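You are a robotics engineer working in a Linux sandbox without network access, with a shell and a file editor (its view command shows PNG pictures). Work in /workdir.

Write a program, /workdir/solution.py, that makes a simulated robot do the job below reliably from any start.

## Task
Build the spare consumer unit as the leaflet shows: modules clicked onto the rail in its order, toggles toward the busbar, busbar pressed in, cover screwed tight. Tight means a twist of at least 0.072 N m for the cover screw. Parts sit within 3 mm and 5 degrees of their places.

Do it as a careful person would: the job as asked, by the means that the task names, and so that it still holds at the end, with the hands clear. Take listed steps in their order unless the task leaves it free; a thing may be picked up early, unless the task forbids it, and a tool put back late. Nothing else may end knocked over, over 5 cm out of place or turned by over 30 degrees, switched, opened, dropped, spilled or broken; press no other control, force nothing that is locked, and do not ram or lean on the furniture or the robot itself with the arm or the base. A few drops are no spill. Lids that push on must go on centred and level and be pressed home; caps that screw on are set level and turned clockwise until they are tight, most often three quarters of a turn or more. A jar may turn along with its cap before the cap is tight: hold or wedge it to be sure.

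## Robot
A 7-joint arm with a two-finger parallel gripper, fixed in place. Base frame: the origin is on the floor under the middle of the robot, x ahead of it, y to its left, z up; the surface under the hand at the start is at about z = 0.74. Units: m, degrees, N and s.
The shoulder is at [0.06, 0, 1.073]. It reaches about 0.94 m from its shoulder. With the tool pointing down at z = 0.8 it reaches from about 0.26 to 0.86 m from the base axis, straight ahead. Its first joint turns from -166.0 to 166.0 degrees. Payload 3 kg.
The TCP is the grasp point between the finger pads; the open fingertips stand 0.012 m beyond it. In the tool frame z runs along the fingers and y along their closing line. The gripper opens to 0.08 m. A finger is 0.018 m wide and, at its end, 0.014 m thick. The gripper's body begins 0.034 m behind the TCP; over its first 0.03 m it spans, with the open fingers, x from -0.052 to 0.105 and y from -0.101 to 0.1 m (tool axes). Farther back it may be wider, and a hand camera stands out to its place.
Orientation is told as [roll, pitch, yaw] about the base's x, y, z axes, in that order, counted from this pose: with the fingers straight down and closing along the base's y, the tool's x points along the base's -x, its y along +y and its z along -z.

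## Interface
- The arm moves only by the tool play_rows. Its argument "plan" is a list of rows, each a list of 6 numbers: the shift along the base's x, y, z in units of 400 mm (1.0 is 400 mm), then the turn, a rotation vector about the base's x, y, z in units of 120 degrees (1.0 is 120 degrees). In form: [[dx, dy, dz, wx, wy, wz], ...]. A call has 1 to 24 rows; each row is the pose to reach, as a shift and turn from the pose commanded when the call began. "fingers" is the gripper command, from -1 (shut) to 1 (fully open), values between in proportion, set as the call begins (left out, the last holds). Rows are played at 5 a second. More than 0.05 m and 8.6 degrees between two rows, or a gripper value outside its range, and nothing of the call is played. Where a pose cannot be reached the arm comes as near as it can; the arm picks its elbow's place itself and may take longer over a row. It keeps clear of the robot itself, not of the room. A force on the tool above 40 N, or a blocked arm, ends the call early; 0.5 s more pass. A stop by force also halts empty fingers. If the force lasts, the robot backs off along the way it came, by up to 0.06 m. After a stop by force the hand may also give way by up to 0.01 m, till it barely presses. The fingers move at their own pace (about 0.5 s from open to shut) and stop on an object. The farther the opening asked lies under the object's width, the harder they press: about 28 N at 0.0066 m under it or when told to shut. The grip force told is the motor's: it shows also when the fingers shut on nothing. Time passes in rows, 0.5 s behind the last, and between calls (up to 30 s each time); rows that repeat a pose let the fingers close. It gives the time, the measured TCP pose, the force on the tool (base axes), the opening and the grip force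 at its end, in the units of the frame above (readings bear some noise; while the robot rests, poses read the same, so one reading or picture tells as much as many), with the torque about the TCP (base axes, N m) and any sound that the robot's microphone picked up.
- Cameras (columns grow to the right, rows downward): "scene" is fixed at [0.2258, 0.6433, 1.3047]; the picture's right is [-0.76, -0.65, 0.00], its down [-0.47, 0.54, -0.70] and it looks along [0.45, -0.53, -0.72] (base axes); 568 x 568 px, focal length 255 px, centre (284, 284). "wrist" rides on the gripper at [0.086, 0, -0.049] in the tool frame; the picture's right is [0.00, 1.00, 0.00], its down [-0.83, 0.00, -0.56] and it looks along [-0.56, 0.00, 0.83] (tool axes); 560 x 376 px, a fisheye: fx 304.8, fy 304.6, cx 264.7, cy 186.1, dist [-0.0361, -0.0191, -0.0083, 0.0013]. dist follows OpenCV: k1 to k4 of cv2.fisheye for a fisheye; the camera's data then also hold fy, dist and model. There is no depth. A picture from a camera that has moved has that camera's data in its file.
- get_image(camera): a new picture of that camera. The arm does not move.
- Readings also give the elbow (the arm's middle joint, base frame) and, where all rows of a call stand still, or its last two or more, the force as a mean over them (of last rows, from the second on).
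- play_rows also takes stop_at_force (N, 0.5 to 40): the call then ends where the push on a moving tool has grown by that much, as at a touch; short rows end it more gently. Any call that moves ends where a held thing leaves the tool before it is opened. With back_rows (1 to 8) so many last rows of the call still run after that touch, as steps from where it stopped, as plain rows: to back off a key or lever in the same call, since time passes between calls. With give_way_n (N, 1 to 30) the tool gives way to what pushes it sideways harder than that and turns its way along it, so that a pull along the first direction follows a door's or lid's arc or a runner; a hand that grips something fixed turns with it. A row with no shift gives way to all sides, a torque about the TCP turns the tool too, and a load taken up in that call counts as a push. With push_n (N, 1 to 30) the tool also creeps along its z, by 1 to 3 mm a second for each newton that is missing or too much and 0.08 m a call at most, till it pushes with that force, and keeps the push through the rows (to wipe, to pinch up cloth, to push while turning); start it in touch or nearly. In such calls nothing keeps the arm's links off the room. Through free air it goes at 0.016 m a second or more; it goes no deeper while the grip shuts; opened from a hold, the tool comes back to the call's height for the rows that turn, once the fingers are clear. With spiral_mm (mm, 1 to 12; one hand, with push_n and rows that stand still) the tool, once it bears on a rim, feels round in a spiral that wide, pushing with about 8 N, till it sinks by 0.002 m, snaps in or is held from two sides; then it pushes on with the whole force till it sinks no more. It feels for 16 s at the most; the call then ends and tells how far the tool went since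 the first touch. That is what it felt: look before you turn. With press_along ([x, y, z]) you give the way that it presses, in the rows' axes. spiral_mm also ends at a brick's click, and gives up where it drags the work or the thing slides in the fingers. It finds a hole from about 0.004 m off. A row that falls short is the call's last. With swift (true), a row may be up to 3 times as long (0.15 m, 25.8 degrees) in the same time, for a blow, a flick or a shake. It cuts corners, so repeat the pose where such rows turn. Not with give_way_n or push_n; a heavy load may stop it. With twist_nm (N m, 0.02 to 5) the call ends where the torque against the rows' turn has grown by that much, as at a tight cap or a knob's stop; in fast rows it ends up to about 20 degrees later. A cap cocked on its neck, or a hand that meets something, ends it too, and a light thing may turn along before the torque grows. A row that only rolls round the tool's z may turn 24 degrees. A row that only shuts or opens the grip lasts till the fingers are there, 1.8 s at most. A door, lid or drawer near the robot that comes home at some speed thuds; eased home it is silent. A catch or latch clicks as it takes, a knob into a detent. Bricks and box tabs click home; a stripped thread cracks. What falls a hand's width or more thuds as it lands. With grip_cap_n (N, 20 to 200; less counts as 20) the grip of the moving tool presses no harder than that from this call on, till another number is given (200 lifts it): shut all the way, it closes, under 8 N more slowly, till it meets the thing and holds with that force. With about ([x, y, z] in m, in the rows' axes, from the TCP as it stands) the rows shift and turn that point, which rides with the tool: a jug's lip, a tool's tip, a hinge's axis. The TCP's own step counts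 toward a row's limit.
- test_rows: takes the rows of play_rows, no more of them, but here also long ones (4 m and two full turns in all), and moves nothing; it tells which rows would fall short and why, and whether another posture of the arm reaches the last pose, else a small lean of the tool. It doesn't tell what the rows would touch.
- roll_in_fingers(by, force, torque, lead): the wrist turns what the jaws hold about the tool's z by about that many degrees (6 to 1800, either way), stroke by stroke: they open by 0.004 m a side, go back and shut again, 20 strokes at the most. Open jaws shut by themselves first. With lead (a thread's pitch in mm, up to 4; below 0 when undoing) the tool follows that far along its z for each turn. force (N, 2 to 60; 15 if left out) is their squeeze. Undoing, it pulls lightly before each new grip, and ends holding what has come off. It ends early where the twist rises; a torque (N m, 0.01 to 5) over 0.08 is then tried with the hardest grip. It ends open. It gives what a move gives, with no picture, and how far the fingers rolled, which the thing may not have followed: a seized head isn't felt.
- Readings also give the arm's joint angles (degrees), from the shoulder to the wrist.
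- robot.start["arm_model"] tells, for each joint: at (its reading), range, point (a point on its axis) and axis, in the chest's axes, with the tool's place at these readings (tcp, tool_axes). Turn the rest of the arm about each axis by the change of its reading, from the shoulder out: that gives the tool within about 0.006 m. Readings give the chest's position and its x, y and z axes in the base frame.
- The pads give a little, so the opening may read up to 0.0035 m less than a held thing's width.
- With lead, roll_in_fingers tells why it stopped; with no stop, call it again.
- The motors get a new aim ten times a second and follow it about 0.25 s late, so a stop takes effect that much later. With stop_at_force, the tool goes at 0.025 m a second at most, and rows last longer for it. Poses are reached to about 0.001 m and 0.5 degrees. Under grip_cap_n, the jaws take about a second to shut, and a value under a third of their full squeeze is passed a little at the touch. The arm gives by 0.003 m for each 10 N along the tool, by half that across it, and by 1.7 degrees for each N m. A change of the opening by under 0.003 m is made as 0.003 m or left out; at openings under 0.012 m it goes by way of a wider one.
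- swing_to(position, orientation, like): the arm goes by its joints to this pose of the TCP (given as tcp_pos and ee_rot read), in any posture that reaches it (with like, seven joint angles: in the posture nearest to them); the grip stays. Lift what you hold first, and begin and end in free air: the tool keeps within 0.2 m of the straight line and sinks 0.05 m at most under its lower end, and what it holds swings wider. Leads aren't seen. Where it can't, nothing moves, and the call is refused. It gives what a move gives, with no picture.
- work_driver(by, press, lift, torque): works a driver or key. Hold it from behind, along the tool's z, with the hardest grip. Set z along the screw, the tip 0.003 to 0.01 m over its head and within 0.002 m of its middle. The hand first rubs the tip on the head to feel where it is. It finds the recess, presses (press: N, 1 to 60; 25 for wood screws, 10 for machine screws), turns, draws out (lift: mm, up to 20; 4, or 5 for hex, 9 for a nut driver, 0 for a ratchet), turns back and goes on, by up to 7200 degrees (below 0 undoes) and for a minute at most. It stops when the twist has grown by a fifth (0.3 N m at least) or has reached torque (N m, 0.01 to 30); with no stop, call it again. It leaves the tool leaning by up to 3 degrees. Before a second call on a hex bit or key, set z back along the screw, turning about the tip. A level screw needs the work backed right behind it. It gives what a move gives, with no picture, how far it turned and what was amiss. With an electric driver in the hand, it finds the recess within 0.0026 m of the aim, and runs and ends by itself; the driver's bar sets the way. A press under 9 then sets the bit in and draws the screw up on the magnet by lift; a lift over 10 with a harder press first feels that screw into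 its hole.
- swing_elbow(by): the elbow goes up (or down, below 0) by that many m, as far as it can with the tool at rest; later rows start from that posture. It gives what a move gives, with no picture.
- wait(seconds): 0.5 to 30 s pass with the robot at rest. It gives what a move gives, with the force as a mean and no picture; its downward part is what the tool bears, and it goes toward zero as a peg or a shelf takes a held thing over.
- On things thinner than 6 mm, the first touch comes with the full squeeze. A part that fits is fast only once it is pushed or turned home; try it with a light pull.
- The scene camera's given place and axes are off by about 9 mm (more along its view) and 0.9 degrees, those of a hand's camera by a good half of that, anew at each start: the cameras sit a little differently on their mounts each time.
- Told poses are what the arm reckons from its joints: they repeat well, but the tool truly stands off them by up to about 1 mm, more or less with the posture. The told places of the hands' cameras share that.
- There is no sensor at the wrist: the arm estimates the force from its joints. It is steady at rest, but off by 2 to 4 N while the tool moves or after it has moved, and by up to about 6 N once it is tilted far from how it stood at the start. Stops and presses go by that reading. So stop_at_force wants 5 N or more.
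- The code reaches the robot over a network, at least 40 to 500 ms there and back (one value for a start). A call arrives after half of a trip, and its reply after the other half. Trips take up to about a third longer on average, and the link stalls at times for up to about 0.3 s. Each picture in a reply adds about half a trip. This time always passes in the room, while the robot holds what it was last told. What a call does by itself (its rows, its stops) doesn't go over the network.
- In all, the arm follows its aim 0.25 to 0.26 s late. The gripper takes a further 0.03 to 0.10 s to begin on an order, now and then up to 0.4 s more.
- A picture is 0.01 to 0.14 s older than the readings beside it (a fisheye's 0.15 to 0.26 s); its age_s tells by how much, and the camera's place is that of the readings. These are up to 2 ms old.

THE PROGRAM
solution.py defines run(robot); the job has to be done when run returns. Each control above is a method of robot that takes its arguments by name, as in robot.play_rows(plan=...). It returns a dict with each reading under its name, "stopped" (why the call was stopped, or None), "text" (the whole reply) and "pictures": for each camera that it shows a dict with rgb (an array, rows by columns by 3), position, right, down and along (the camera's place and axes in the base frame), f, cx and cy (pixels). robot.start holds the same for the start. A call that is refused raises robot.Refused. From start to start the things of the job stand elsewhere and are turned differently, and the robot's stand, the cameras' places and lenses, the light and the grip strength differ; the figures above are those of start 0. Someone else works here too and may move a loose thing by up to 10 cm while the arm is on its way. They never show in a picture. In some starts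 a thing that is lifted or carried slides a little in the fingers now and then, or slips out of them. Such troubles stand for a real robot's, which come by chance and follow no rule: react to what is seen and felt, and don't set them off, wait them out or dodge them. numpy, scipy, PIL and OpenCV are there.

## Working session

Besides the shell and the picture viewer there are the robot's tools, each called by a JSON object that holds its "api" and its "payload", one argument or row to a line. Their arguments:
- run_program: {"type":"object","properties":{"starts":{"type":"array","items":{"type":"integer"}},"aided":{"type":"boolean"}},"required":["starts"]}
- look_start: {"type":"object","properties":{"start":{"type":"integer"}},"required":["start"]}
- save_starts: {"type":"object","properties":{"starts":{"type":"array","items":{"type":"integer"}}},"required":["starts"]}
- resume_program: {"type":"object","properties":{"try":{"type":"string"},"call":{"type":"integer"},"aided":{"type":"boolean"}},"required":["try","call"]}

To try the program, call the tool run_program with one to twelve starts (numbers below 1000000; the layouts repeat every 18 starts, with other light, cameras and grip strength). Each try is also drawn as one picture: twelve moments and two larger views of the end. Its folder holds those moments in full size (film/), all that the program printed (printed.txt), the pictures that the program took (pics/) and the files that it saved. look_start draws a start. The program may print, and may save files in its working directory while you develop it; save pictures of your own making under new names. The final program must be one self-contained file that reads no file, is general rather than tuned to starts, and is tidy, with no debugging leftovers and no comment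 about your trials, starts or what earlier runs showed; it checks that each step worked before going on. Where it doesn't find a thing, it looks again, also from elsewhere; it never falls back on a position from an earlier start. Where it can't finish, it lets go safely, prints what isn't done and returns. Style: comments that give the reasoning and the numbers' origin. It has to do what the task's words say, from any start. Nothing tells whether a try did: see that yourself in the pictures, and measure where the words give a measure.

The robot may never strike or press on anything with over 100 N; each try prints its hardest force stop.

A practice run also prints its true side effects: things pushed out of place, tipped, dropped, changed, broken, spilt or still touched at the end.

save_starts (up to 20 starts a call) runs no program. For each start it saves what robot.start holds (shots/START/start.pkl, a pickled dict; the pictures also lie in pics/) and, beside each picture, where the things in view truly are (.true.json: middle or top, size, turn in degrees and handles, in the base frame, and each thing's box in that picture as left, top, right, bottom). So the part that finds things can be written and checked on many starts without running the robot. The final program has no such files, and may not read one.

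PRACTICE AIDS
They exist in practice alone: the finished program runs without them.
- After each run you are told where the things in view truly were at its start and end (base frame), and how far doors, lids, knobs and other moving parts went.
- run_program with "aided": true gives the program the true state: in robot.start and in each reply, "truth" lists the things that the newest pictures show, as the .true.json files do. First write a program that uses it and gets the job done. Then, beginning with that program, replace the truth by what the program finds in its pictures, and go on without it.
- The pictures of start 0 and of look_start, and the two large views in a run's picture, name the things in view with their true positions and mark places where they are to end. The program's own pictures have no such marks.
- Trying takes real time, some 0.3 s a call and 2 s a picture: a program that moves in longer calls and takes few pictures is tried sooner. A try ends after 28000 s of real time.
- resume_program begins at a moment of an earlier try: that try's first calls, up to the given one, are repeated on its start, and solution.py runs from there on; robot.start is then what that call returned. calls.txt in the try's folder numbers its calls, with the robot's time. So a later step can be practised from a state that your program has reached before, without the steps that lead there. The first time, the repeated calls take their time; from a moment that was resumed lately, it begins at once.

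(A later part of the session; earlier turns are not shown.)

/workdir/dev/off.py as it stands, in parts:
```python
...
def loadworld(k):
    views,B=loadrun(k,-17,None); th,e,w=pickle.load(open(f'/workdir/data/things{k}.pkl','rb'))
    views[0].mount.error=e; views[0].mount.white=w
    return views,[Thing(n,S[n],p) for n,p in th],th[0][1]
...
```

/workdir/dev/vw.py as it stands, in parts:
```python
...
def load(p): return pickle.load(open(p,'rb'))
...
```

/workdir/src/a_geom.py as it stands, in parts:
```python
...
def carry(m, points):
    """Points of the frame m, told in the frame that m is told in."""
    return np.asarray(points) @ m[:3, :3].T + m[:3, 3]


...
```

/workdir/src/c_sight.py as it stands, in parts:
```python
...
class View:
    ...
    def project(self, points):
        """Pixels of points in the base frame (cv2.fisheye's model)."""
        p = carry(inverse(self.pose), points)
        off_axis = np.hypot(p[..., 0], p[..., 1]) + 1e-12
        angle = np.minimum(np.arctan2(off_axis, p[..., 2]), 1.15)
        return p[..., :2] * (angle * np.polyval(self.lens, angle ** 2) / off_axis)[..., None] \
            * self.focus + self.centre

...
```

```bash
cd /workdir; cat src/e_plan.py src/f_bench.py; for f in hooks t4 off f1 f2 p1 t3; do echo "--- $f"; cat dev/$f.py; done
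```

```text
# ---------------------------------------------------------------------------- room for the hand

class Relief:
    """The height of the highest thing over each square mm of the board frame. What is
    clear of it can also come straight down to there and leave straight up."""

    CORNER, SIZE = np.array([-0.4, -0.75]), np.array([900, 1500])

    def __init__(self, things, frame):
        self.frame = frame
        heights = np.full(self.SIZE, BENCH, np.float32)
        boxes = [carry(inverse(frame) @ thing.pose, list(itertools.product(*hull)))
                 for thing in things for hull in thing.shape.hulls]
        for corners in sorted(boxes, key=lambda c: c[:, 2].max()):
            footprint = cv2.convexHull(np.int32((corners[:, :2] - self.CORNER)[:, ::-1] / MM * 16))
            cv2.fillConvexPoly(heights, footprint, float(corners[:, 2].max()), shift=4)
        self.widened = {0: heights}

    def widen(self, margin):
        if margin not in self.widened:
            disc = cv2.getStructuringElement(cv2.MORPH_ELLIPSE, (2 * margin + 1,) * 2)
            self.widened[margin] = cv2.dilate(self.widened[0], disc)
        return self.widened[margin]

    def under(self, points, margin=0):
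        """The greatest height within a margin (mm) of each point of the board frame."""
        cells = np.clip((points[..., :2] - self.CORNER) / MM + 0.5, 0, self.SIZE - 1).astype(np.int32)
        return self.widen(margin)[cells[..., 0], cells[..., 1]]

    def clearance(self, poses, points, margin):
        """For each pose: how high over all things a cloud of points stays that rides on it."""
        local = np.float32(inverse(self.frame) @ np.reshape(poses, (-1, 4, 4)))
        spots = np.float32(points) @ local[:, :3, :3].transpose(0, 2, 1) + local[:, None, :3, 3]
        return (spots[..., 2] - self.under(spots, margin)).min(1)


def swept(profile, ys, step):
    """Points round a profile in the tool's x and z, at each of the ys (mm)."""
    profile = np.array(profile, float)
    ring = np.vstack([np.linspace(a, b, int(np.ceil(np.linalg.norm(b - a) / step)), endpoint=False)
                      for a, b in zip(profile, np.roll(profile, -1, 0))])
    return np.array([(x, y, z) for x, z in ring for y in ys]) * MM


# The hand, from the task's figures: its tapered body, the camera's cube on its stalk, the
# box on the other side, and the wrist.
FINGERTIP = 12.3 * MM
HAND = np.vstack([
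    swept([(-24, -34), (24, -34), (32, -70), (32, -104), (-32, -104), (-32, -70)], np.linspace(-101, 101, 27), 9),
    swept([(70, -52), (84, -43), (100, -52), (107, -64), (100, -85), (30, -105), (30, -85)], np.linspace(-21, 21, 6), 9),
    swept([(-53, -45), (-28, -45), (-28, -104), (-53, -104)], np.linspace(-21, 21, 6), 9),
    swept([(-48, -104), (48, -104), (55, -260), (-55, -260)], np.linspace(-45, 45, 7), 16)])
FINGER = np.vstack([swept([(-9, 12.3), (9, 12.3), (9, -6), (-9, -6)], np.linspace(0, 14, 6), 3),
                    swept([(-10.5, -6), (10.5, -6), (10.5, -20), (-10.5, -20)], (0, 7, 14, 17, 20), 4),
                    swept([(-10.5, -20), (10.5, -20), (10.5, -36), (-10.5, -36)], (5, 12, 19, 23, 27), 4)])
# The forearm and the joints behind the wrist are taken as a row of balls.
BALL = 0.075 * unit(np.array(list(itertools.product((-1, -0.5, 0, 0.5, 1), (-1, -0.5, 0, 0.5, 1), (-1, -0.2)))))


def fingers(opening):
    one = FINGER + opening / 2 * Y
    return np.vstack([one, one * (1, -1, 1)])


def arm_ease(joints, relief, tools):
    """Joints.solve's ease, but -1 also where the forearm would meet something."""
    angles, ease = joints.solve(tools)
    points = carry(inverse(relief.frame), joints.forward(np.radians(angles))[2])
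    elbow, wrist = points[:, 3], points[:, 5]
    balls = np.stack([wrist + (elbow - wrist) * part for part in (0, 0.2, 0.4)], 1)[:, :, None] + BALL
    return np.where((balls[..., 2] > relief.under(balls, 15)).all((1, 2)), ease, -1.0)


# ---------------------------------------------------------------------------- grips

# tool: the tool's pose in the part's frame; room: how far each finger stands off before it
# shuts; cost: how much less sure the grip is than the part's best one.
Grip = collections.namedtuple("Grip", "tool width room cost")


def both_ways(at, down, closing, width, room, cost):
    """The two grips with the TCP at a point and the fingers along down (mm)."""
    return [Grip(pose(np.array(at) * MM, np.column_stack([np.cross(y, down), y, down])), width * MM, room * MM, cost)
            for y in (closing, -closing)]


def sin_cos(degrees):
    return np.sin(np.radians(degrees)), np.cos(np.radians(degrees))


def module_grips(shape):
    """A module is longer than the jaws open, so it is mostly taken by the ends of its nose.
    Leaning fingers turn a lying module upright, or reach a far one."""
    half = float(shape.high[1] / MM)
    grips = []
    for lean in (0, 12, 24, 35, 45, 55, 65, 75, 90):
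        s, c = sin_cos(lean)
        height = 44.1 + 2 + 12.3 * c + 9 * s  # the finger's lowest corner clears the shoulder
        insets = [0] * (lean < 50) + [half] * (lean > 20) + [half - 8] * (lean > 20 and half > 12)
        for side, inset in itertools.product(BOTH if lean else (1,), insets):
            grips += both_ways((0, -side * inset, height), (0, side * s, -c), X, 44.8, 6, 0.3 * (inset == half))
    for lean in (0, -20, 20, -35, 35, -50, 50):  # by the nose's sides, to move it only
        s, c = sin_cos(lean)
        grips += both_ways((0, 0, 56), (s, 0, -c), Y, 2 * half, 5, 0.3)
    for side, lean in itertools.product(BOTH, (0, -20, 20)):  # lying, from notch to nose
        s, c = sin_cos(lean)
        grips += both_ways((4, -side * (half - 1), 36.6), (s, side * c, 0), Z, 62.8, 5, 0.5)
    return grips


def cover_grips():
    return [grip for side, lean in itertools.product(BOTH, (0, -15, 15)) for s, c in [sin_cos(lean)]
            for grip in both_ways((46 * side, 0, 38.5 + 12.3 * c + 9 * abs(s)), (0, s, -c), X, 11.4, 8, abs(lean) / 10)]


class Part(Thing):
    """A loose thing with its grips. It is the same again when turned about its z by any of spins."""

    def __init__(self, name, shape, grips=(), spins=(0,)):
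        super().__init__(name, shape)
        self.grips, self.spins = list(grips), spins


Move = collections.namedtuple("Move", "start grip goal final")


class Planner:
    """Finds the cheapest way to bring a part to one of its goals, by one grip or by way of
    free places on the bench where it is put down and taken anew."""

    def __init__(self, joints, part, others, frame):
        self.joints, self.part, self.frame = joints, part, frame
        self.relief = Relief(others, frame)

    def costs(self, poses):
        """For each of the part's poses and each grip: its cost, or infinity."""
        relief, grips = self.relief, self.part.grips
        tools = np.reshape(poses, (-1, 1, 4, 4)) @ np.array([grip.tool for grip in grips])
        tilt = np.degrees(np.arccos(np.clip(-tools[..., 2, 2], -1, 1)))
        costs = np.where((tilt < 76) & (np.abs(tools[..., 2, 1]) < 0.4), (tilt / 50) ** 2, np.inf)
        for k, grip in enumerate(grips):
            tips = fingers(grip.width + 2 * grip.room)
            # Cloud, margin beside it (mm) and under it, and the cost of having less.
            for cloud, beside, below, cost in ((tips, 1, 0.2 * MM, np.inf), (HAND, 5, 1.5 * MM, np.inf),
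                                               (tips, 5, 0, 1), (HAND, 15, 6 * MM, 1)):
                live = np.flatnonzero(np.isfinite(costs[:, k]))
                costs[live, k] += np.where(relief.clearance(tools[live, k], cloud, beside) > below, 0, cost)
            costs[:, k] += grip.cost
        live = np.isfinite(costs)
        if live.any():
            ease = arm_ease(self.joints, relief, tools[live])
            costs[live] += np.where(ease > 4, np.maximum(0, 20 - ease) / 8, np.inf)
        return costs

    def free_places(self, keep_off=None):
        """Resting poses on the roomiest flat spots of board and bench that the arm reaches well."""
        relief, shape = self.relief, self.part.shape
        spots = grid(0.6, 0.01)
        x0, x1, y0, y1 = BENCH_TOP
        inside = np.minimum.reduce([spots[:, 0] - x0, x1 - spots[:, 0], spots[:, 1] - y0, y1 - spots[:, 1]])
        reach = np.linalg.norm((carry(self.frame, spots) - self.joints.points[0])[:, :2], axis=1)
        spots = spots[(inside > 0.025) & (reach > 0.33) & (reach < 0.74)]
        if keep_off is not None:
            spots = spots[np.linalg.norm((carry(self.frame, spots) - keep_off)[:, :2], axis=1) > 0.17]
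        spots[:, 2] = ground_under(carry(self.frame, spots), self.frame)
        # Roomy is far from the things that stand high, and from any step.
        cells = np.int32((spots[:, :2] - relief.CORNER) / MM).T
        heights = relief.widen(0)
        to_high, to_step = (cv2.distanceTransform(np.uint8(free), cv2.DIST_L2, 3)[cells[0], cells[1]] for free in
                            (heights < 25 * MM, relief.widen(1) == heights))
        roominess = np.where(to_step > 14, np.minimum(to_high, 130) + 2 * np.minimum(to_step, 50), -1)
        places = []
        for _ in range(16):
            best = roominess.argmax()
            if roominess[best] < 0:
                break
            roominess[np.linalg.norm(spots - spots[best], axis=1) < 0.06] = -1
            for rotation, yaw in itertools.product(shape.rests, range(0, 360, 30)):
                place = pose(spots[best]) @ turn(Z, yaw) @ lowered(shape, rotation)
                points = carry(place, shape.skin[::2])
                level = spots[best, 2]
                if relief.under(points, 5).max() < level + MM and relief.under(points).min() > level - MM \
                        and points[:, 0].min() > x0 + 0.01 and np.abs(points[:, 1]).max() < y1 - 0.01:
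                    places.append(self.frame @ place)
        return places

    def first_move(self, goals, stops=(), goal_costs=None):
        """The first move of the cheapest way, or None. Each putting down costs 3, and each
        metre carried to it 2. The goals' own costs for each grip may be given."""
        starts = [self.part.pose @ turn(Z, spin) for spin in self.part.spins]
        taking = self.costs(starts)
        if not np.isfinite(taking).any():
            return None
        places = [*goals, *stops]
        costs = self.costs(places)
        if goal_costs is not None:
            costs[:len(goals)] += goal_costs
        away = np.array([np.linalg.norm(place[:3, 3] - starts[0][:3, 3]) for place in places])
        left = np.r_[np.zeros(len(goals)), np.full(len(stops), np.inf)]
        for _ in range(3):
            by_grip = (costs + left[:, None]).min(0)
            left = np.minimum(left, (costs + by_grip).min(1) + 3 + 2 * away)
        total = taking[:, None] + (costs + left[:, None])
        start, place, grip = np.unravel_index(total.argmin(), total.shape)
        if np.isfinite(total.min()):
            return Move(starts[start], self.part.grips[grip], places[place], place < len(goals))
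        return None
# ---------------------------------------------------------------------------- the bench

class Bench:
    """What is known of the things on the bench, and the looking that finds it out."""

    def __init__(self, arm):
        self.arm, self.mount = arm, Mount()
        self.base, self.board = Thing("base", BASE), Thing("board", BOARD)
        picture = arm.robot.start["pictures"]["wrist"]
        self.camera = inverse(arm.pose) @ View(picture, arm.pose, arm.opening, self.mount).told

    def snap(self):
        picture = self.arm.robot.get_image(camera="wrist")["pictures"]["wrist"]
        return View(picture, self.arm.pose, self.arm.opening, self.mount)

    def tool_to_see(self, target, distance, yaw, dip):
        """The tool's pose from which the camera looks at the target along a heading,
        dipped by so many degrees under the horizontal."""
        own_dip = np.degrees(np.arcsin(self.camera[2, 2]))
        tool = tool_pose((0, 0, 0), yaw, dip - own_dip)
        camera = tool @ self.camera
        return pose(target - distance * camera[:3, 2] - camera[:3, 3]) @ tool

    def look(self, target, distance, yaw, dip):
        """A picture from as near to the asked side as the arm reaches with ease."""
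        wishes = sorted(itertools.product((0, -15, 15, -30, 30, -50, 50, -75, 75), (0, -8, -16, -24, -32)),
                        key=lambda w: abs(w[0]) + 2 * abs(w[1]))
        tools = [self.tool_to_see(target, distance, yaw + a, max(40, dip + b)) for a, b in wishes]
        ease = self.arm.joints.solve(tools)[1]
        tool = tools[int(np.argmax(np.minimum(ease, 10)))]
        self.arm.move(*self.arm.route(tool, min(tool[2, 3], self.arm.aim[2, 3])), step=0.045)
        return self.snap()

    def at(self, x=0.0, y=0.0, z=0.0):
        """A point of the board frame."""
        return carry(self.base.pose, (x, y, z))

    @property
    def heading(self):
        return bearing(self.base.pose[:3, 0])

    def find_board(self):
        """Looks down from high up, first where the hand stands and then further round."""
        ahead = bearing(self.arm.pose[:3, 3])
        for swing in (0, 35, -35, -70, 70, -105, 105):
            azimuth = np.clip(ahead + swing, -120, 120)
            view = self.look(carry(turn(Z, azimuth), (0.6, 0, 0.75)), 0.42, azimuth, 72)
            base = find_base(view)
            if base:
                self.base = base
                return
        raise Trouble("the unit's base is nowhere to be seen")

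    def calibrate(self):
        """The base is fixed, so views of it from all round tell both where it is and how
        the camera sits: turning the hand shows the offset across the tool, tilting it the
        offset along the tool. Each view differs little enough from the last to be matched."""
        views = []
        for yaw, dip, distance in ((0, 80, 0.27), (0, 48, 0.24), (45, 66, 0.24), (90, 56, 0.22),
                                   (100, 88, 0.24), (150, 80, 0.25), (-60, 60, 0.24)):
            view = self.look(self.at(z=0.02), distance, self.heading + yaw, dip)
            # First the base alone is laid into the new picture; its edges found there
            # are then within the joint fit's reach.
            seen = Thing("base", BASE, self.base.pose)
            slide(seen, [view], (), grid(0.012, 0.001, *view.pose[:3, :2].T))
            fit(seen, [view], reaches=(5, 4, 3, 2, 1.5))
            views.append((view, inverse(view.pose) @ seen.pose))
            self._solve_mount(views)
        share = fit(self.base, [view for view, _ in views], reaches=(2, 1.5, 1.5), give=LEVEL, mount=self.mount)
        self.board.pose = self.base.pose
        if share < 0.5:
            raise Trouble("the pictures of the base don't agree")
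        return [view for view, _ in views]

    def _solve_mount(self, sightings):
        corners = np.array(list(itertools.product(*zip(BASE.low, BASE.high))))

        def misses(x):
            self.mount.error = x[:6]
            self.base.pose = pose(x[6:9]) @ turn(Z, x[9])
            apart = [carry(view.pose @ seen, corners) - carry(self.base.pose, corners) for view, seen in sightings]
            return np.r_[np.ravel(apart) / MM, x[:6] / MOUNT_SPREAD]

        start = np.r_[self.mount.error, self.base.pose[:3, 3], self.heading]
        misses(least_squares(misses, start, loss="soft_l1", x_scale="jac").x)


--- hooks
# ---- development hooks
import pickle, time
_snap = Bench.snap
_count = [0]
def _saving_snap(self):
    picture = self.arm.robot.get_image(camera="wrist")["pictures"]["wrist"]
    _count[0] += 1
    p = {k: v for k, v in picture.items() if k != 'rgb'}
    p['jpg'] = cv2.imencode('.png', np.asarray(picture['rgb']))[1]
    pickle.dump(dict(pic=p, tool=self.arm.pose, opening=self.arm.opening, mount=self.mount.error, base=self.base.pose,
                     clock=self.arm.reply['clock'],
                     things={t.name: t.pose for t in getattr(self, 'loose', [])}), open(f'v{_count[0]:03d}.pkl', 'wb'))
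    view = View(picture, self.arm.pose, self.arm.opening, self.mount); view.number = _count[0]
    return view
Bench.snap = _saving_snap
--- t4
def run(robot):
    t=time.process_time()
    arm = Arm(robot); b = Bench(arm)
    try:
        b.find_board(); n=_count[0]
        b.calibrate()
        print('views', n, 'base', b.base.pose[:3,3].round(4), round(b.heading,2), 'mount', (b.mount.error*1000).round(1), 'cpu', round(time.process_time()-t,1))
        for x, y, d, yaw, dip in [(-.08,-.36,.3,0,80), (-.10,-.18,.3,0,85), (-.12,0,.28,0,85), (-.10,.16,.28,0,85), (-.04,.30,.3,0,80), (-.02,.38,.3,40,70), (.03,.27,.27,90,65), (-.16,.05,.25,90,70), (-.16,-.2,.25,-70,70)]:
            b.look(b.at(x,y,0), d, b.heading+yaw, dip)
        b.look(b.at(.2,-.07,.08), .3, b.heading, 45)
    except Trouble as e:
        print('TROUBLE', e, arm.reply['joint angles'])
--- off
"""offline access to the library and to saved views"""
import glob, pickle, sys, time
exec(''.join(open(f).read() for f in sorted(glob.glob('/workdir/src/[a-z]_*.py'))))
from vw import mosaic
def loadv(path, mount=None):
    d = pickle.load(open(path, 'rb')); p = dict(d['pic']); p['rgb'] = cv2.imdecode(p['jpg'], 1)
    if mount is None: mount = Mount(); mount.error = d['mount']
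    v = View(p, d['tool'], d['opening'], mount); v.d = d; v.raw = p['rgb']; return v
def draw(v, things, sc=1.5, others=(), crop=None, color=(255,0,255)):
    im = cv2.resize(v.raw, None, fx=sc, fy=sc, interpolation=cv2.INTER_CUBIC); U=[]
    for t in things:
        if t.pose is None: continue
        uv = v.outline(t, [o for o in (*others,*things) if o is not t and o.pose is not None])[1]; U.append(uv)
        for u in (uv+.5)*sc-.5: cv2.circle(im,(int(u[0]*16),int(u[1]*16)),9,color,-1,cv2.LINE_AA,4)
    if crop and U and len(U:=np.vstack(U)):
        a=np.maximum(U.min(0)-crop,0)*sc; b=(U.max(0)+crop)*sc; im=im[int(a[1]):int(b[1]),int(a[0]):int(b[0])]
    return np.ascontiguousarray(im[::-1, ::-1])

def loadrun(k, first=-17, last=None):
    fs = sorted(glob.glob(f'/workdir/data/{k}/v*.pkl'))
    d = pickle.load(open(fs[-1], 'rb')); m = Mount(); m.error = d['mount']
    return [loadv(f, m) for f in fs[first:last]], d['base']

def setwhite(views, B):
    base = Thing('base', BASE, B); w = []
    for v in views:
        px, pa = v.faces(base, ()); w.append(v.sample(v.rgb, v.project(px[pa == 'white'])))
    w = np.vstack(w); w = w[w.max(1) < 248]
    views[0].mount.white = np.median(w / w[:, 1:2], 0) * np.percentile(w[:, 1], 80)
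def tell(t, B):
    if t.pose is None: return 'none'
    l = inverse(B) @ t.pose; m = carry(l, t.shape.middle) * 1000
    return f"({m[0]:.1f},{m[1]:.1f},{m[2]:.1f}) up{np.round(l[2,:3],2).tolist()} yaw{bearing(l[:3,0] if abs(l[2,0])<.7 else l[:3,1]):.0f}"

S={n:module_shape(*a) for n,a in dict(red=(1,'red','black'),green=(1,'green','black'),blue=(1,'blue','black'),yellow=(1,'yellow','black'),main=(2,'white','red'),safety=(2,'grey','black'),blank=(1,'black',None)).items()}
S.update(cover=COVER,driver=DRIVER,busbar=BUSBAR,base=BASE,board=BOARD,leaflet=LEAFLET,screw=SCREW)
def loadworld(k):
    views,B=loadrun(k,-17,None); th,e,w=pickle.load(open(f'/workdir/data/things{k}.pkl','rb'))
    views[0].mount.error=e; views[0].mount.white=w
    return views,[Thing(n,S[n],p) for n,p in th],th[0][1]
def joints(k): return Joints(pickle.load(open(f'/workdir/shots/{k}/start.pkl','rb')))
def tellmove(m,B,shape):
    if m is None: return None
    def one(p):
        t=inverse(B)@p@m.grip.tool
        return f"{tell(Thing('',shape,p),B)} tool yaw {wrap(tool_yaw(t)):.0f} pitch {np.degrees(np.arcsin(t[2,0])):.0f}"
    return f"{one(m.start)} -> {one(m.goal)} w{m.grip.width*1000:.0f} {'FINAL' if m.final else ''}"
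--- f1
from off import *
#S={n:module_shape(*a) for n,a in dict(red=(1,'red','black'),green=(1,'green','black'),blue=(1,'blue','black'),yellow=(1,'yellow','black'),main=(2,'white','red'),safety=(2,'grey','black'),blank=(1,'black',None)).items()}
#S.update(cover=COVER,driver=DRIVER,busbar=BUSBAR)
for k in map(int,sys.argv[1:]):
    t0=time.time()
    views,B=loadrun(k,-17,None); setwhite(views[:7],B)
    known=[Thing('base',BASE,B),Thing('board',BOARD,B)]
    fit(known,views,reaches=(5,4,3,2,1.5,1.5),give=LEVEL,mount=views[0].mount); B=known[0].pose
    known.append(Thing('leaflet',LEAFLET,find_leaflet(views,known,B)[1])); views=views[7:]
    plan=Plan(views,B,(-.28,.2,-.52,.52),.003)
    for n in 'cover driver red green blue blue yellow yellow main safety blank busbar'.split():
        t=Thing(n,S[n]); t1=time.time()
        m,t.pose=find(t,plan,known)
        print(k,n,round(m,2),tell(t,B),round(time.time()-t1,1))
        if t.pose is not None: known.append(t)
    print(k,'time',round(time.time()-t0,1))
    pickle.dump(([(t.name,t.pose) for t in known],views[0].mount.error,views[0].mount.white),open(f'/workdir/data/things{k}.pkl','wb'))
    mosaic([draw(views[i],known[2:],1.5,known[:2]) for i in (1,2,4,6)],2,f'/workdir/pics/f{k}.png')
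--- f2
from off import *
ims=[]
for k in map(int,sys.argv[1:]):
    views,known,B=loadworld(k); t0=time.time()
    plan=Plan(views,B,(-.25,.16,-.52,.52),.0015,known)
    im=plan.level('steel',0.006); t1=time.time()
    g=plan.guesses(SCREW,lowered(SCREW,SCREW.rests[0]),12)
    print(k,round(t1-t0,1),round(time.time()-t1,1),[(round(float(m),2),*(carry(inverse(B)@p,SCREW.middle)[:2]*1000).round().astype(int).tolist()) for m,p in g][:9])
    ims.append(cv2.cvtColor(np.uint8(im[::-1,::-1]*255),cv2.COLOR_GRAY2RGB))
mosaic(ims,2,'/workdir/pics/a.png')
--- p1
from off import *
order='main safety green red blue blue yellow yellow blank'.split(); ys=[-81,-45,-18,0,18,36,54,72,90]
for k in map(int,sys.argv[1:]):
    views,known,B=loadworld(k); J=joints(k); done=[]
    for n,y in zip(order,ys):
        t=[t for t in known if t.name==n and t not in done][0]; done.append(t)
        p=Part(n,t.shape,module_grips(t.shape)); p.pose=t.pose
        goal=B@shift(0,y*MM,SEAT)
        gc=np.array([0 if g.width==44.8*MM and g.tool[2,2]<-.95 else np.inf for g in p.grips])
        for it in range(4):
            t0=time.time()
            pl=Planner(J,p,[o for o in known if o is not t],B)
            m=pl.first_move([goal],(),gc)
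            if m is None: m=pl.first_move([goal],pl.free_places(),gc)
            if m is None or not m.final or it: print(k,n,tellmove(m,B,p.shape),round(time.time()-t0,1))
            if m is None or m.final: break
            p.pose=m.goal
        t.pose=goal
--- t3
def brief(tag, r):
    t = r['text']
    extra = [l for l in t.split('\n') if not l.startswith(('clock','tcp_pos','ee_rot','force:','ft_torque','gripper_width','finger_force','joint','elbow','chest'))]
    print(tag, r['tcp_pos'], r['ee_rot'], 'F', r['force'], 'T', r['ft_torque'], 'w', r['gripper_width'], r['finger_force'], '|', ' / '.join(extra))
def run(robot):
    a = Arm(robot)
    a.go([0.47, -0.335, 1.0], fingers=0)
    for pitch, x in [(0, .47), (30, .47), (45, .47), (55, .47), (65, .47), (75, .47), (-25, .68), (-35, .68), (-45, .68), (-55, .68)]:
        a.go([x, -0.335, 0.87]); r = a.go([x, -0.335, 0.84 if pitch < -30 else 0.80], ry(pitch) @ R0, hold=2)
        r = a.go([x, -0.335, 0.745], step=0.005, stop_at_force=6); brief(f'pitch {pitch}', r); print('    ', r['joint angles'])
        a.go(a.p + [0, 0, 0.03])
    a.go([0.6, -0.3, 0.98]); a.go([0.55, 0.2, 0.98], rz(90) @ R0)
    Z = 0.752
    def put(x, y, v, w):
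        a.go([x, y, 0.92], fingers=0.6); brief('above', a.go([x, y, Z + 0.058], hold=3))
        brief('grip', a.go(hold=4, fingers=-1)); a.go([x, y, 0.92]); brief('lifted', a.go([0.5982, 0.2 + v, 0.92], hold=2)); a.snap(f'held{v}')
        brief('hover', a.go([0.5982, 0.2 + v, Z + 0.078], hold=3)); a.snap(f'hover{v}')
        brief('touch', a.go([0.5982, 0.2 + v, Z + 0.055], step=0.002, stop_at_force=6))
        for k in range(6):
            brief(' press', a.go(a.p - [0, 0, 0.0015], hold=2))
        a.snap(f'in{v}')
        brief('relax', a.go(a.p + [0, 0, 0.007], hold=2))
        brief('pull', a.go(a.p + [0, 0, 0.003], hold=2))
        brief('relax', a.go(a.p - [0, 0, 0.003], hold=2))
        brief('side', a.go(a.p - [0, 0.002, 0], hold=2))
        brief('back', a.go(a.p + [0, 0.002, 0], hold=2))
        a.go(hold=3, fingers=0.6); a.go([0.5982, 0.2 + v, 0.92])
    put(0.613, 0.53, -0.0445, 2)
    put(0.483, 0.495, -0.0178, 1)
    put(0.613, 0.39, 0.05, 1)
    a.look('end', [0.598, 0.2, 0.79], 0.22, 0, 70)
```

View /workdir/start0/pics/000_scene.png

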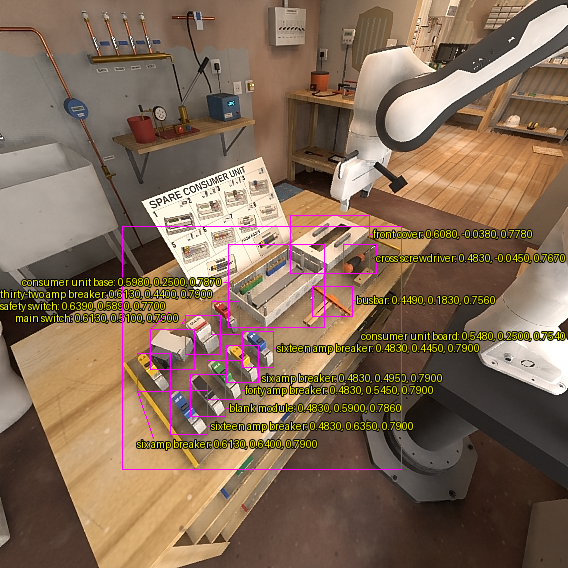

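```bash
cd /workdir; ls shots/13 shots/13/pics; python3 - <<'E'
import json,glob
for f in glob.glob('shots/13/pics/*scene*.true.json'):
    d=json.load(open(f)); 
    for t in (d if isinstance(d,list) else d.get('things',d)):
        print(json.dumps(t)[:330])
E
ls runs; ls data; ls pics | head -50
```

```text
shots/13:
pics
start.pkl

shots/13/pics:
000_scene.json
000_scene.png
000_scene.true.json
000_wrist.json
000_wrist.png
000_wrist.true.json
{"name": "front cover", "centre": [0.634, 0.368, 0.778], "size": [0.263, 0.157, 0.052], "yaw": -45.0, "tilt": 0, "foot_top_z": [0.752, 0.804], "box": [118, 302, 221, 377]}
{"name": "main switch", "centre": [0.25, 0.759, 0.79], "size": [0.036, 0.084, 0.076], "yaw": -45.0, "tilt": 0, "foot_top_z": [0.752, 0.828], "box": [331, 379, 354, 416]}
{"name": "safety switch", "centre": [0.2, 0.808, 0.79], "size": [0.036, 0.084, 0.076], "yaw": -45.0, "tilt": 0, "foot_top_z": [0.752, 0.828], "box": [355, 387, 380, 425]}
{"name": "forty amp breaker", "centre": [0.133, 0.692, 0.79], "size": [0.018, 0.084, 0.076], "yaw": -45.0, "tilt": 0, "foot_top_z": [0.752, 0.828], "box": [354, 340, 370, 370]}
{"name": "thirty-two amp breaker", "centre": [0.299, 0.709, 0.79], "size": [0.018, 0.084, 0.076], "yaw": -45.0, "tilt": 0, "foot_top_z": [0.752, 0.828], "box": [311, 373, 326, 406]}
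{"name": "sixteen amp breaker", "centre": [0.069, 0.755, 0.79], "size": [0.018, 0.084, 0.076], "yaw": -45.0, "tilt": 0, "foot_top_z": [0.752, 0.828], "box": [383, 349, 401, 380]}
{"name": "sixteen amp breaker", "centre": [0.204, 0.621, 0.79], "size": [0.018, 0.084, 0.076], "yaw": -45.0, "tilt": 0, "foot_top_z": [0.752, 0.828], "box": [322, 331, 337, 360]}
{"name": "six amp breaker", "centre": [0.168, 0.656, 0.79], "size": [0.018, 0.084, 0.076], "yaw": -45.0, "tilt": 0, "foot_top_z": [0.752, 0.828], "box": [338, 335, 353, 365]}
{"name": "six amp breaker", "centre": [0.158, 0.851, 0.79], "size": [0.018, 0.084, 0.076], "yaw": -45.0, "tilt": 0, "foot_top_z": [0.752, 0.828], "box": [379, 395, 399, 432]}
{"name": "blank module", "centre": [0.101, 0.723, 0.786], "size": [0.018, 0.084, 0.068], "yaw": -45.0, "tilt": 0, "foot_top_z": [0.752, 0.82], "box": [368, 345, 385, 375]}
{"name": "busbar", "centre": [0.317, 0.458, 0.768], "size": [0.14, 0.009, 0.026], "yaw": -45.0, "tilt": 0, "foot_top_z": [0.755, 0.781], "box": [254, 310, 295, 325]}
002_start0
003_start10
004_start10
005_start1
006_start0
006_start2
006_start3
006_start4
006_start5
006_start6
006_start7
006_start8
006_start9
007_start10
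007_start11
007_start12
007_start13
007_start14
007_start15
007_start16
007_start17
0
1
10
11
12
13
14
15
16
17
2
3
4
5
6
7
8
9
things0.pkl
things1.pkl
things10.pkl
things11.pkl
things12.pkl
things13.pkl
things15.pkl
things16.pkl
things17.pkl
things2.pkl
things3.pkl
things4.pkl
things5.pkl
things6.pkl
things7.pkl
things8.pkl
things9.pkl
a.png
b.png
f0.png
f1.png
f10.png
f11.png
f12.png
f13.png
f15.png
f16.png
f17.png
f2.png
f3.png
f4.png
f5.png
f6.png
f7.png
f8.png
f9.png
```

```bash
cd /workdir; export OMP_NUM_THREADS=1; cat > dev/l1.py <<'E'
from off import *
ims=[]
for k in (13,2):
    views,known,B=loadworld(k)
    lf=[t for t in known if t.name=='leaflet'][0]
    v=views[-1]
    ys,zs=np.meshgrid(np.linspace(.21,-.21,1260),np.linspace(.297,0,891))
    pts=carry(lf.pose,np.stack([0*ys,ys,zs],-1))
    px=v.project(pts)
    ims.append(cv2.remap(v.raw,np.float32(px),None,cv2.INTER_CUBIC))
cv2.imwrite('/workdir/pics/a.png',ims[0][...,::-1])
E
./o l1.py; cat dev/vw.py
```

```text
import pickle, sys, cv2, numpy as np
def load(p): return pickle.load(open(p,'rb'))
def mosaic(ims, cols, out):
    h=max(i.shape[0] for i in ims); w=max(i.shape[1] for i in ims)
    ims=[cv2.copyMakeBorder(i,0,h-i.shape[0],0,w-i.shape[1],cv2.BORDER_CONSTANT) for i in ims]
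    while len(ims)%cols: ims.append(np.zeros_like(ims[0]))
    cv2.imwrite(out,np.vstack([np.hstack(ims[k:k+cols]) for k in range(0,len(ims),cols)])[:,:,::-1])
if __name__=='__main__':
    d,out,s,cols=sys.argv[1:5]
    ims=[]
    for n in sys.argv[5:]:
        im=load(f'{d}/{n}.pkl')['pic']['rgb'][::-1,::-1]
        ims.append(cv2.resize(im,None,fx=float(s),fy=float(s),interpolation=cv2.INTER_CUBIC))
    mosaic(ims,int(cols),out)
```

View /workdir/pics/a.png

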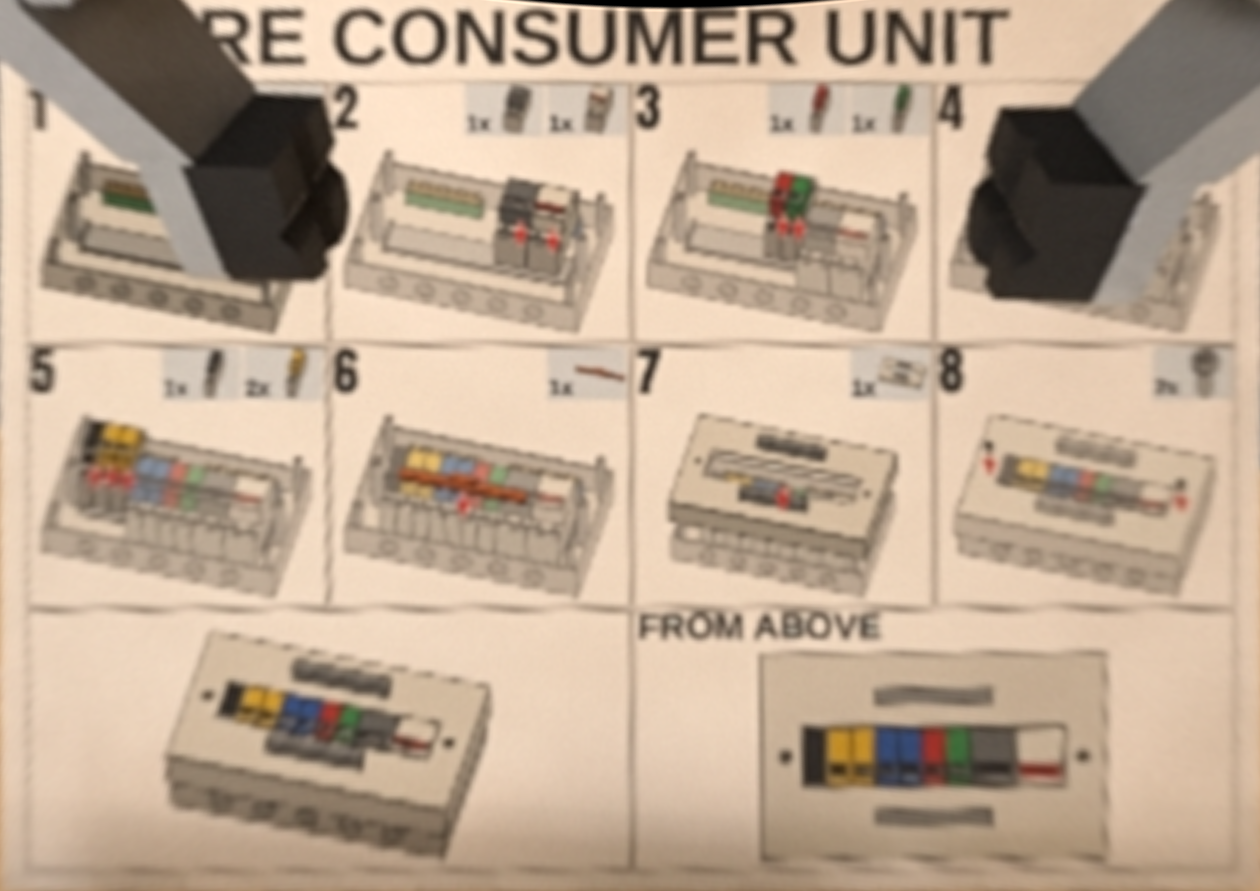

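```bash
cd /workdir; grep -h -A14 '"\?touch' runs/005_start1/printed.txt | head -5; cat runs/004_start10/printed.txt | sed -n '18,40p' | cut -c1-200; python3 - <<'E'
import pickle
s=pickle.load(open('shots/13/start.pkl','rb')); print(s['arm_model']['range']); print([k for k in s])
E
```

```text
     [-12.9, 71.0, -22.3, 65.4, -13.7, 112.6, -31.7]
SHORT 
STOP stopped in row 12: the force on the tool changed by as much as was asked; the commanded pose now lies on the row's line, as far along as the tool got
pitch -25 [0.6791, -0.3349, 0.7548] [0.0, -24.5, 0.0] F [0.3, 0.5, -0.2] T [-0.07, -0.01, 0.03] w 0.0399 0.0 | stopped in row 12: the force on the tool changed by as much as was asked; the commanded p
     [-35.2, 49.8, 9.0, 100.5, 31.8, 10.3, -61.1]
STOP stopped in row 19: the force on the tool changed by as much as was asked; the commanded pose now lies on the row's line, as far along as the tool got
pitch -35 [0.6802, -0.3351, 0.7551] [0.1, -35.4, -0.1] F [1.2, 1.1, 0.0] T [0.02, 0.19, -0.19] w 0.0399 0.0 | stopped in row 19: the force on the tool changed by as much as was asked; the commanded po
     [-52.1, 54.8, 29.3, 102.3, 39.8, -2.5, -80.3]
STOP stopped in row 16: the force on the tool changed by as much as was asked; the commanded pose now lies on the row's line, as far along as the tool got
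pitch -45 [0.6801, -0.3353, 0.7722] [-0.3, -44.6, 0.2] F [0.3, 0.8, -1.5] T [0.05, -0.02, -0.14] w 0.0399 0.0 | stopped in row 16: the force on the tool changed by as much as was asked; the commanded 
     [-68.9, 63.7, 48.7, 105.4, 36.6, -12.8, -92.6]
STOP stopped in row 12: the force on the tool changed by as much as was asked; the commanded pose now lies on the row's line, as far along as the tool got
pitch -55 [0.6802, -0.3341, 0.7899] [0.3, -54.9, 0.0] F [0.1, 1.5, -1.8] T [0.04, 0.09, -0.29] w 0.0399 0.1 | stopped in row 12: the force on the tool changed by as much as was asked; the commanded po
     [-81.8, 76.7, 61.8, 109.4, 23.5, -19.5, -96.5]
above [0.6134, 0.5291, 0.8102] [-0.2, -0.5, 89.9] F [-1.0, -0.5, -0.1] T [0.06, -0.11, -0.06] w 0.0639 0.0 | mean force: [-0.9, -0.66, -0.26]
grip [0.6133, 0.5292, 0.8102] [-0.2, -0.5, 89.9] F [-1.0, -0.3, -0.3] T [0.03, -0.13, -0.04] w 0.0449 33.2 | mean force: [-1.07, -0.36, -0.1]
lifted [0.5977, 0.1548, 0.92] [-0.2, -0.5, 89.9] F [-0.7, -0.6, -2.4] T [0.01, -0.16, 0.0] w 0.0449 32.3 | mean force: [-0.52, -1.01, -2.29]
hover [0.5982, 0.155, 0.83] [-0.2, -0.5, 89.9] F [-0.4, -0.4, -1.6] T [0.01, -0.11, -0.03] w 0.0449 32.9 | mean force: [-0.37, -0.16, -1.85]
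STOP stopped in row 8: the force on the tool changed by as much as was asked; the commanded pose now lies on the row's line, as far along as the tool got
touch [0.5984, 0.1546, 0.8181] [-0.2, -0.5, 89.9] F [-0.4, -0.5, 0.1] T [-0.19, -0.09, 0.02] w 0.0449 33.5 | stopped in row 8: the force on the tool changed by as much as was asked; the commanded pose
 press [0.5984, 0.1545, 0.8181] [-0.2, -0.5, 89.9] F [-0.7, -0.2, 2.8] T [-0.18, -0.06, 0.01] w 0.0449 32.2 | mean force: [-0.74, -0.27, 2.9]
 press [0.5984, 0.1547, 0.818] [-0.2, -0.4, 89.8] F [-1.0, -1.8, 5.4] T [-0.21, -0.06, 0.0] w 0.0449 33.1 | mean force: [-1.0, -1.84, 5.41]
SHORT 
[[-164.0, 164.0], [-99.0, 99.0], [-164.0, 164.0], [6.0, 174.0], [-164.0, 164.0], [-33.0, 179.0], [-209.0, 119.0]]
['stopped', 'text', 'clock', 'tcp_pos', 'ee_rot', 'force', 'ft_torque', 'gripper_width', 'finger_force', 'joint angles', 'elbow', 'chest position', 'chest axes', 'pictures', 'arm_model']
```

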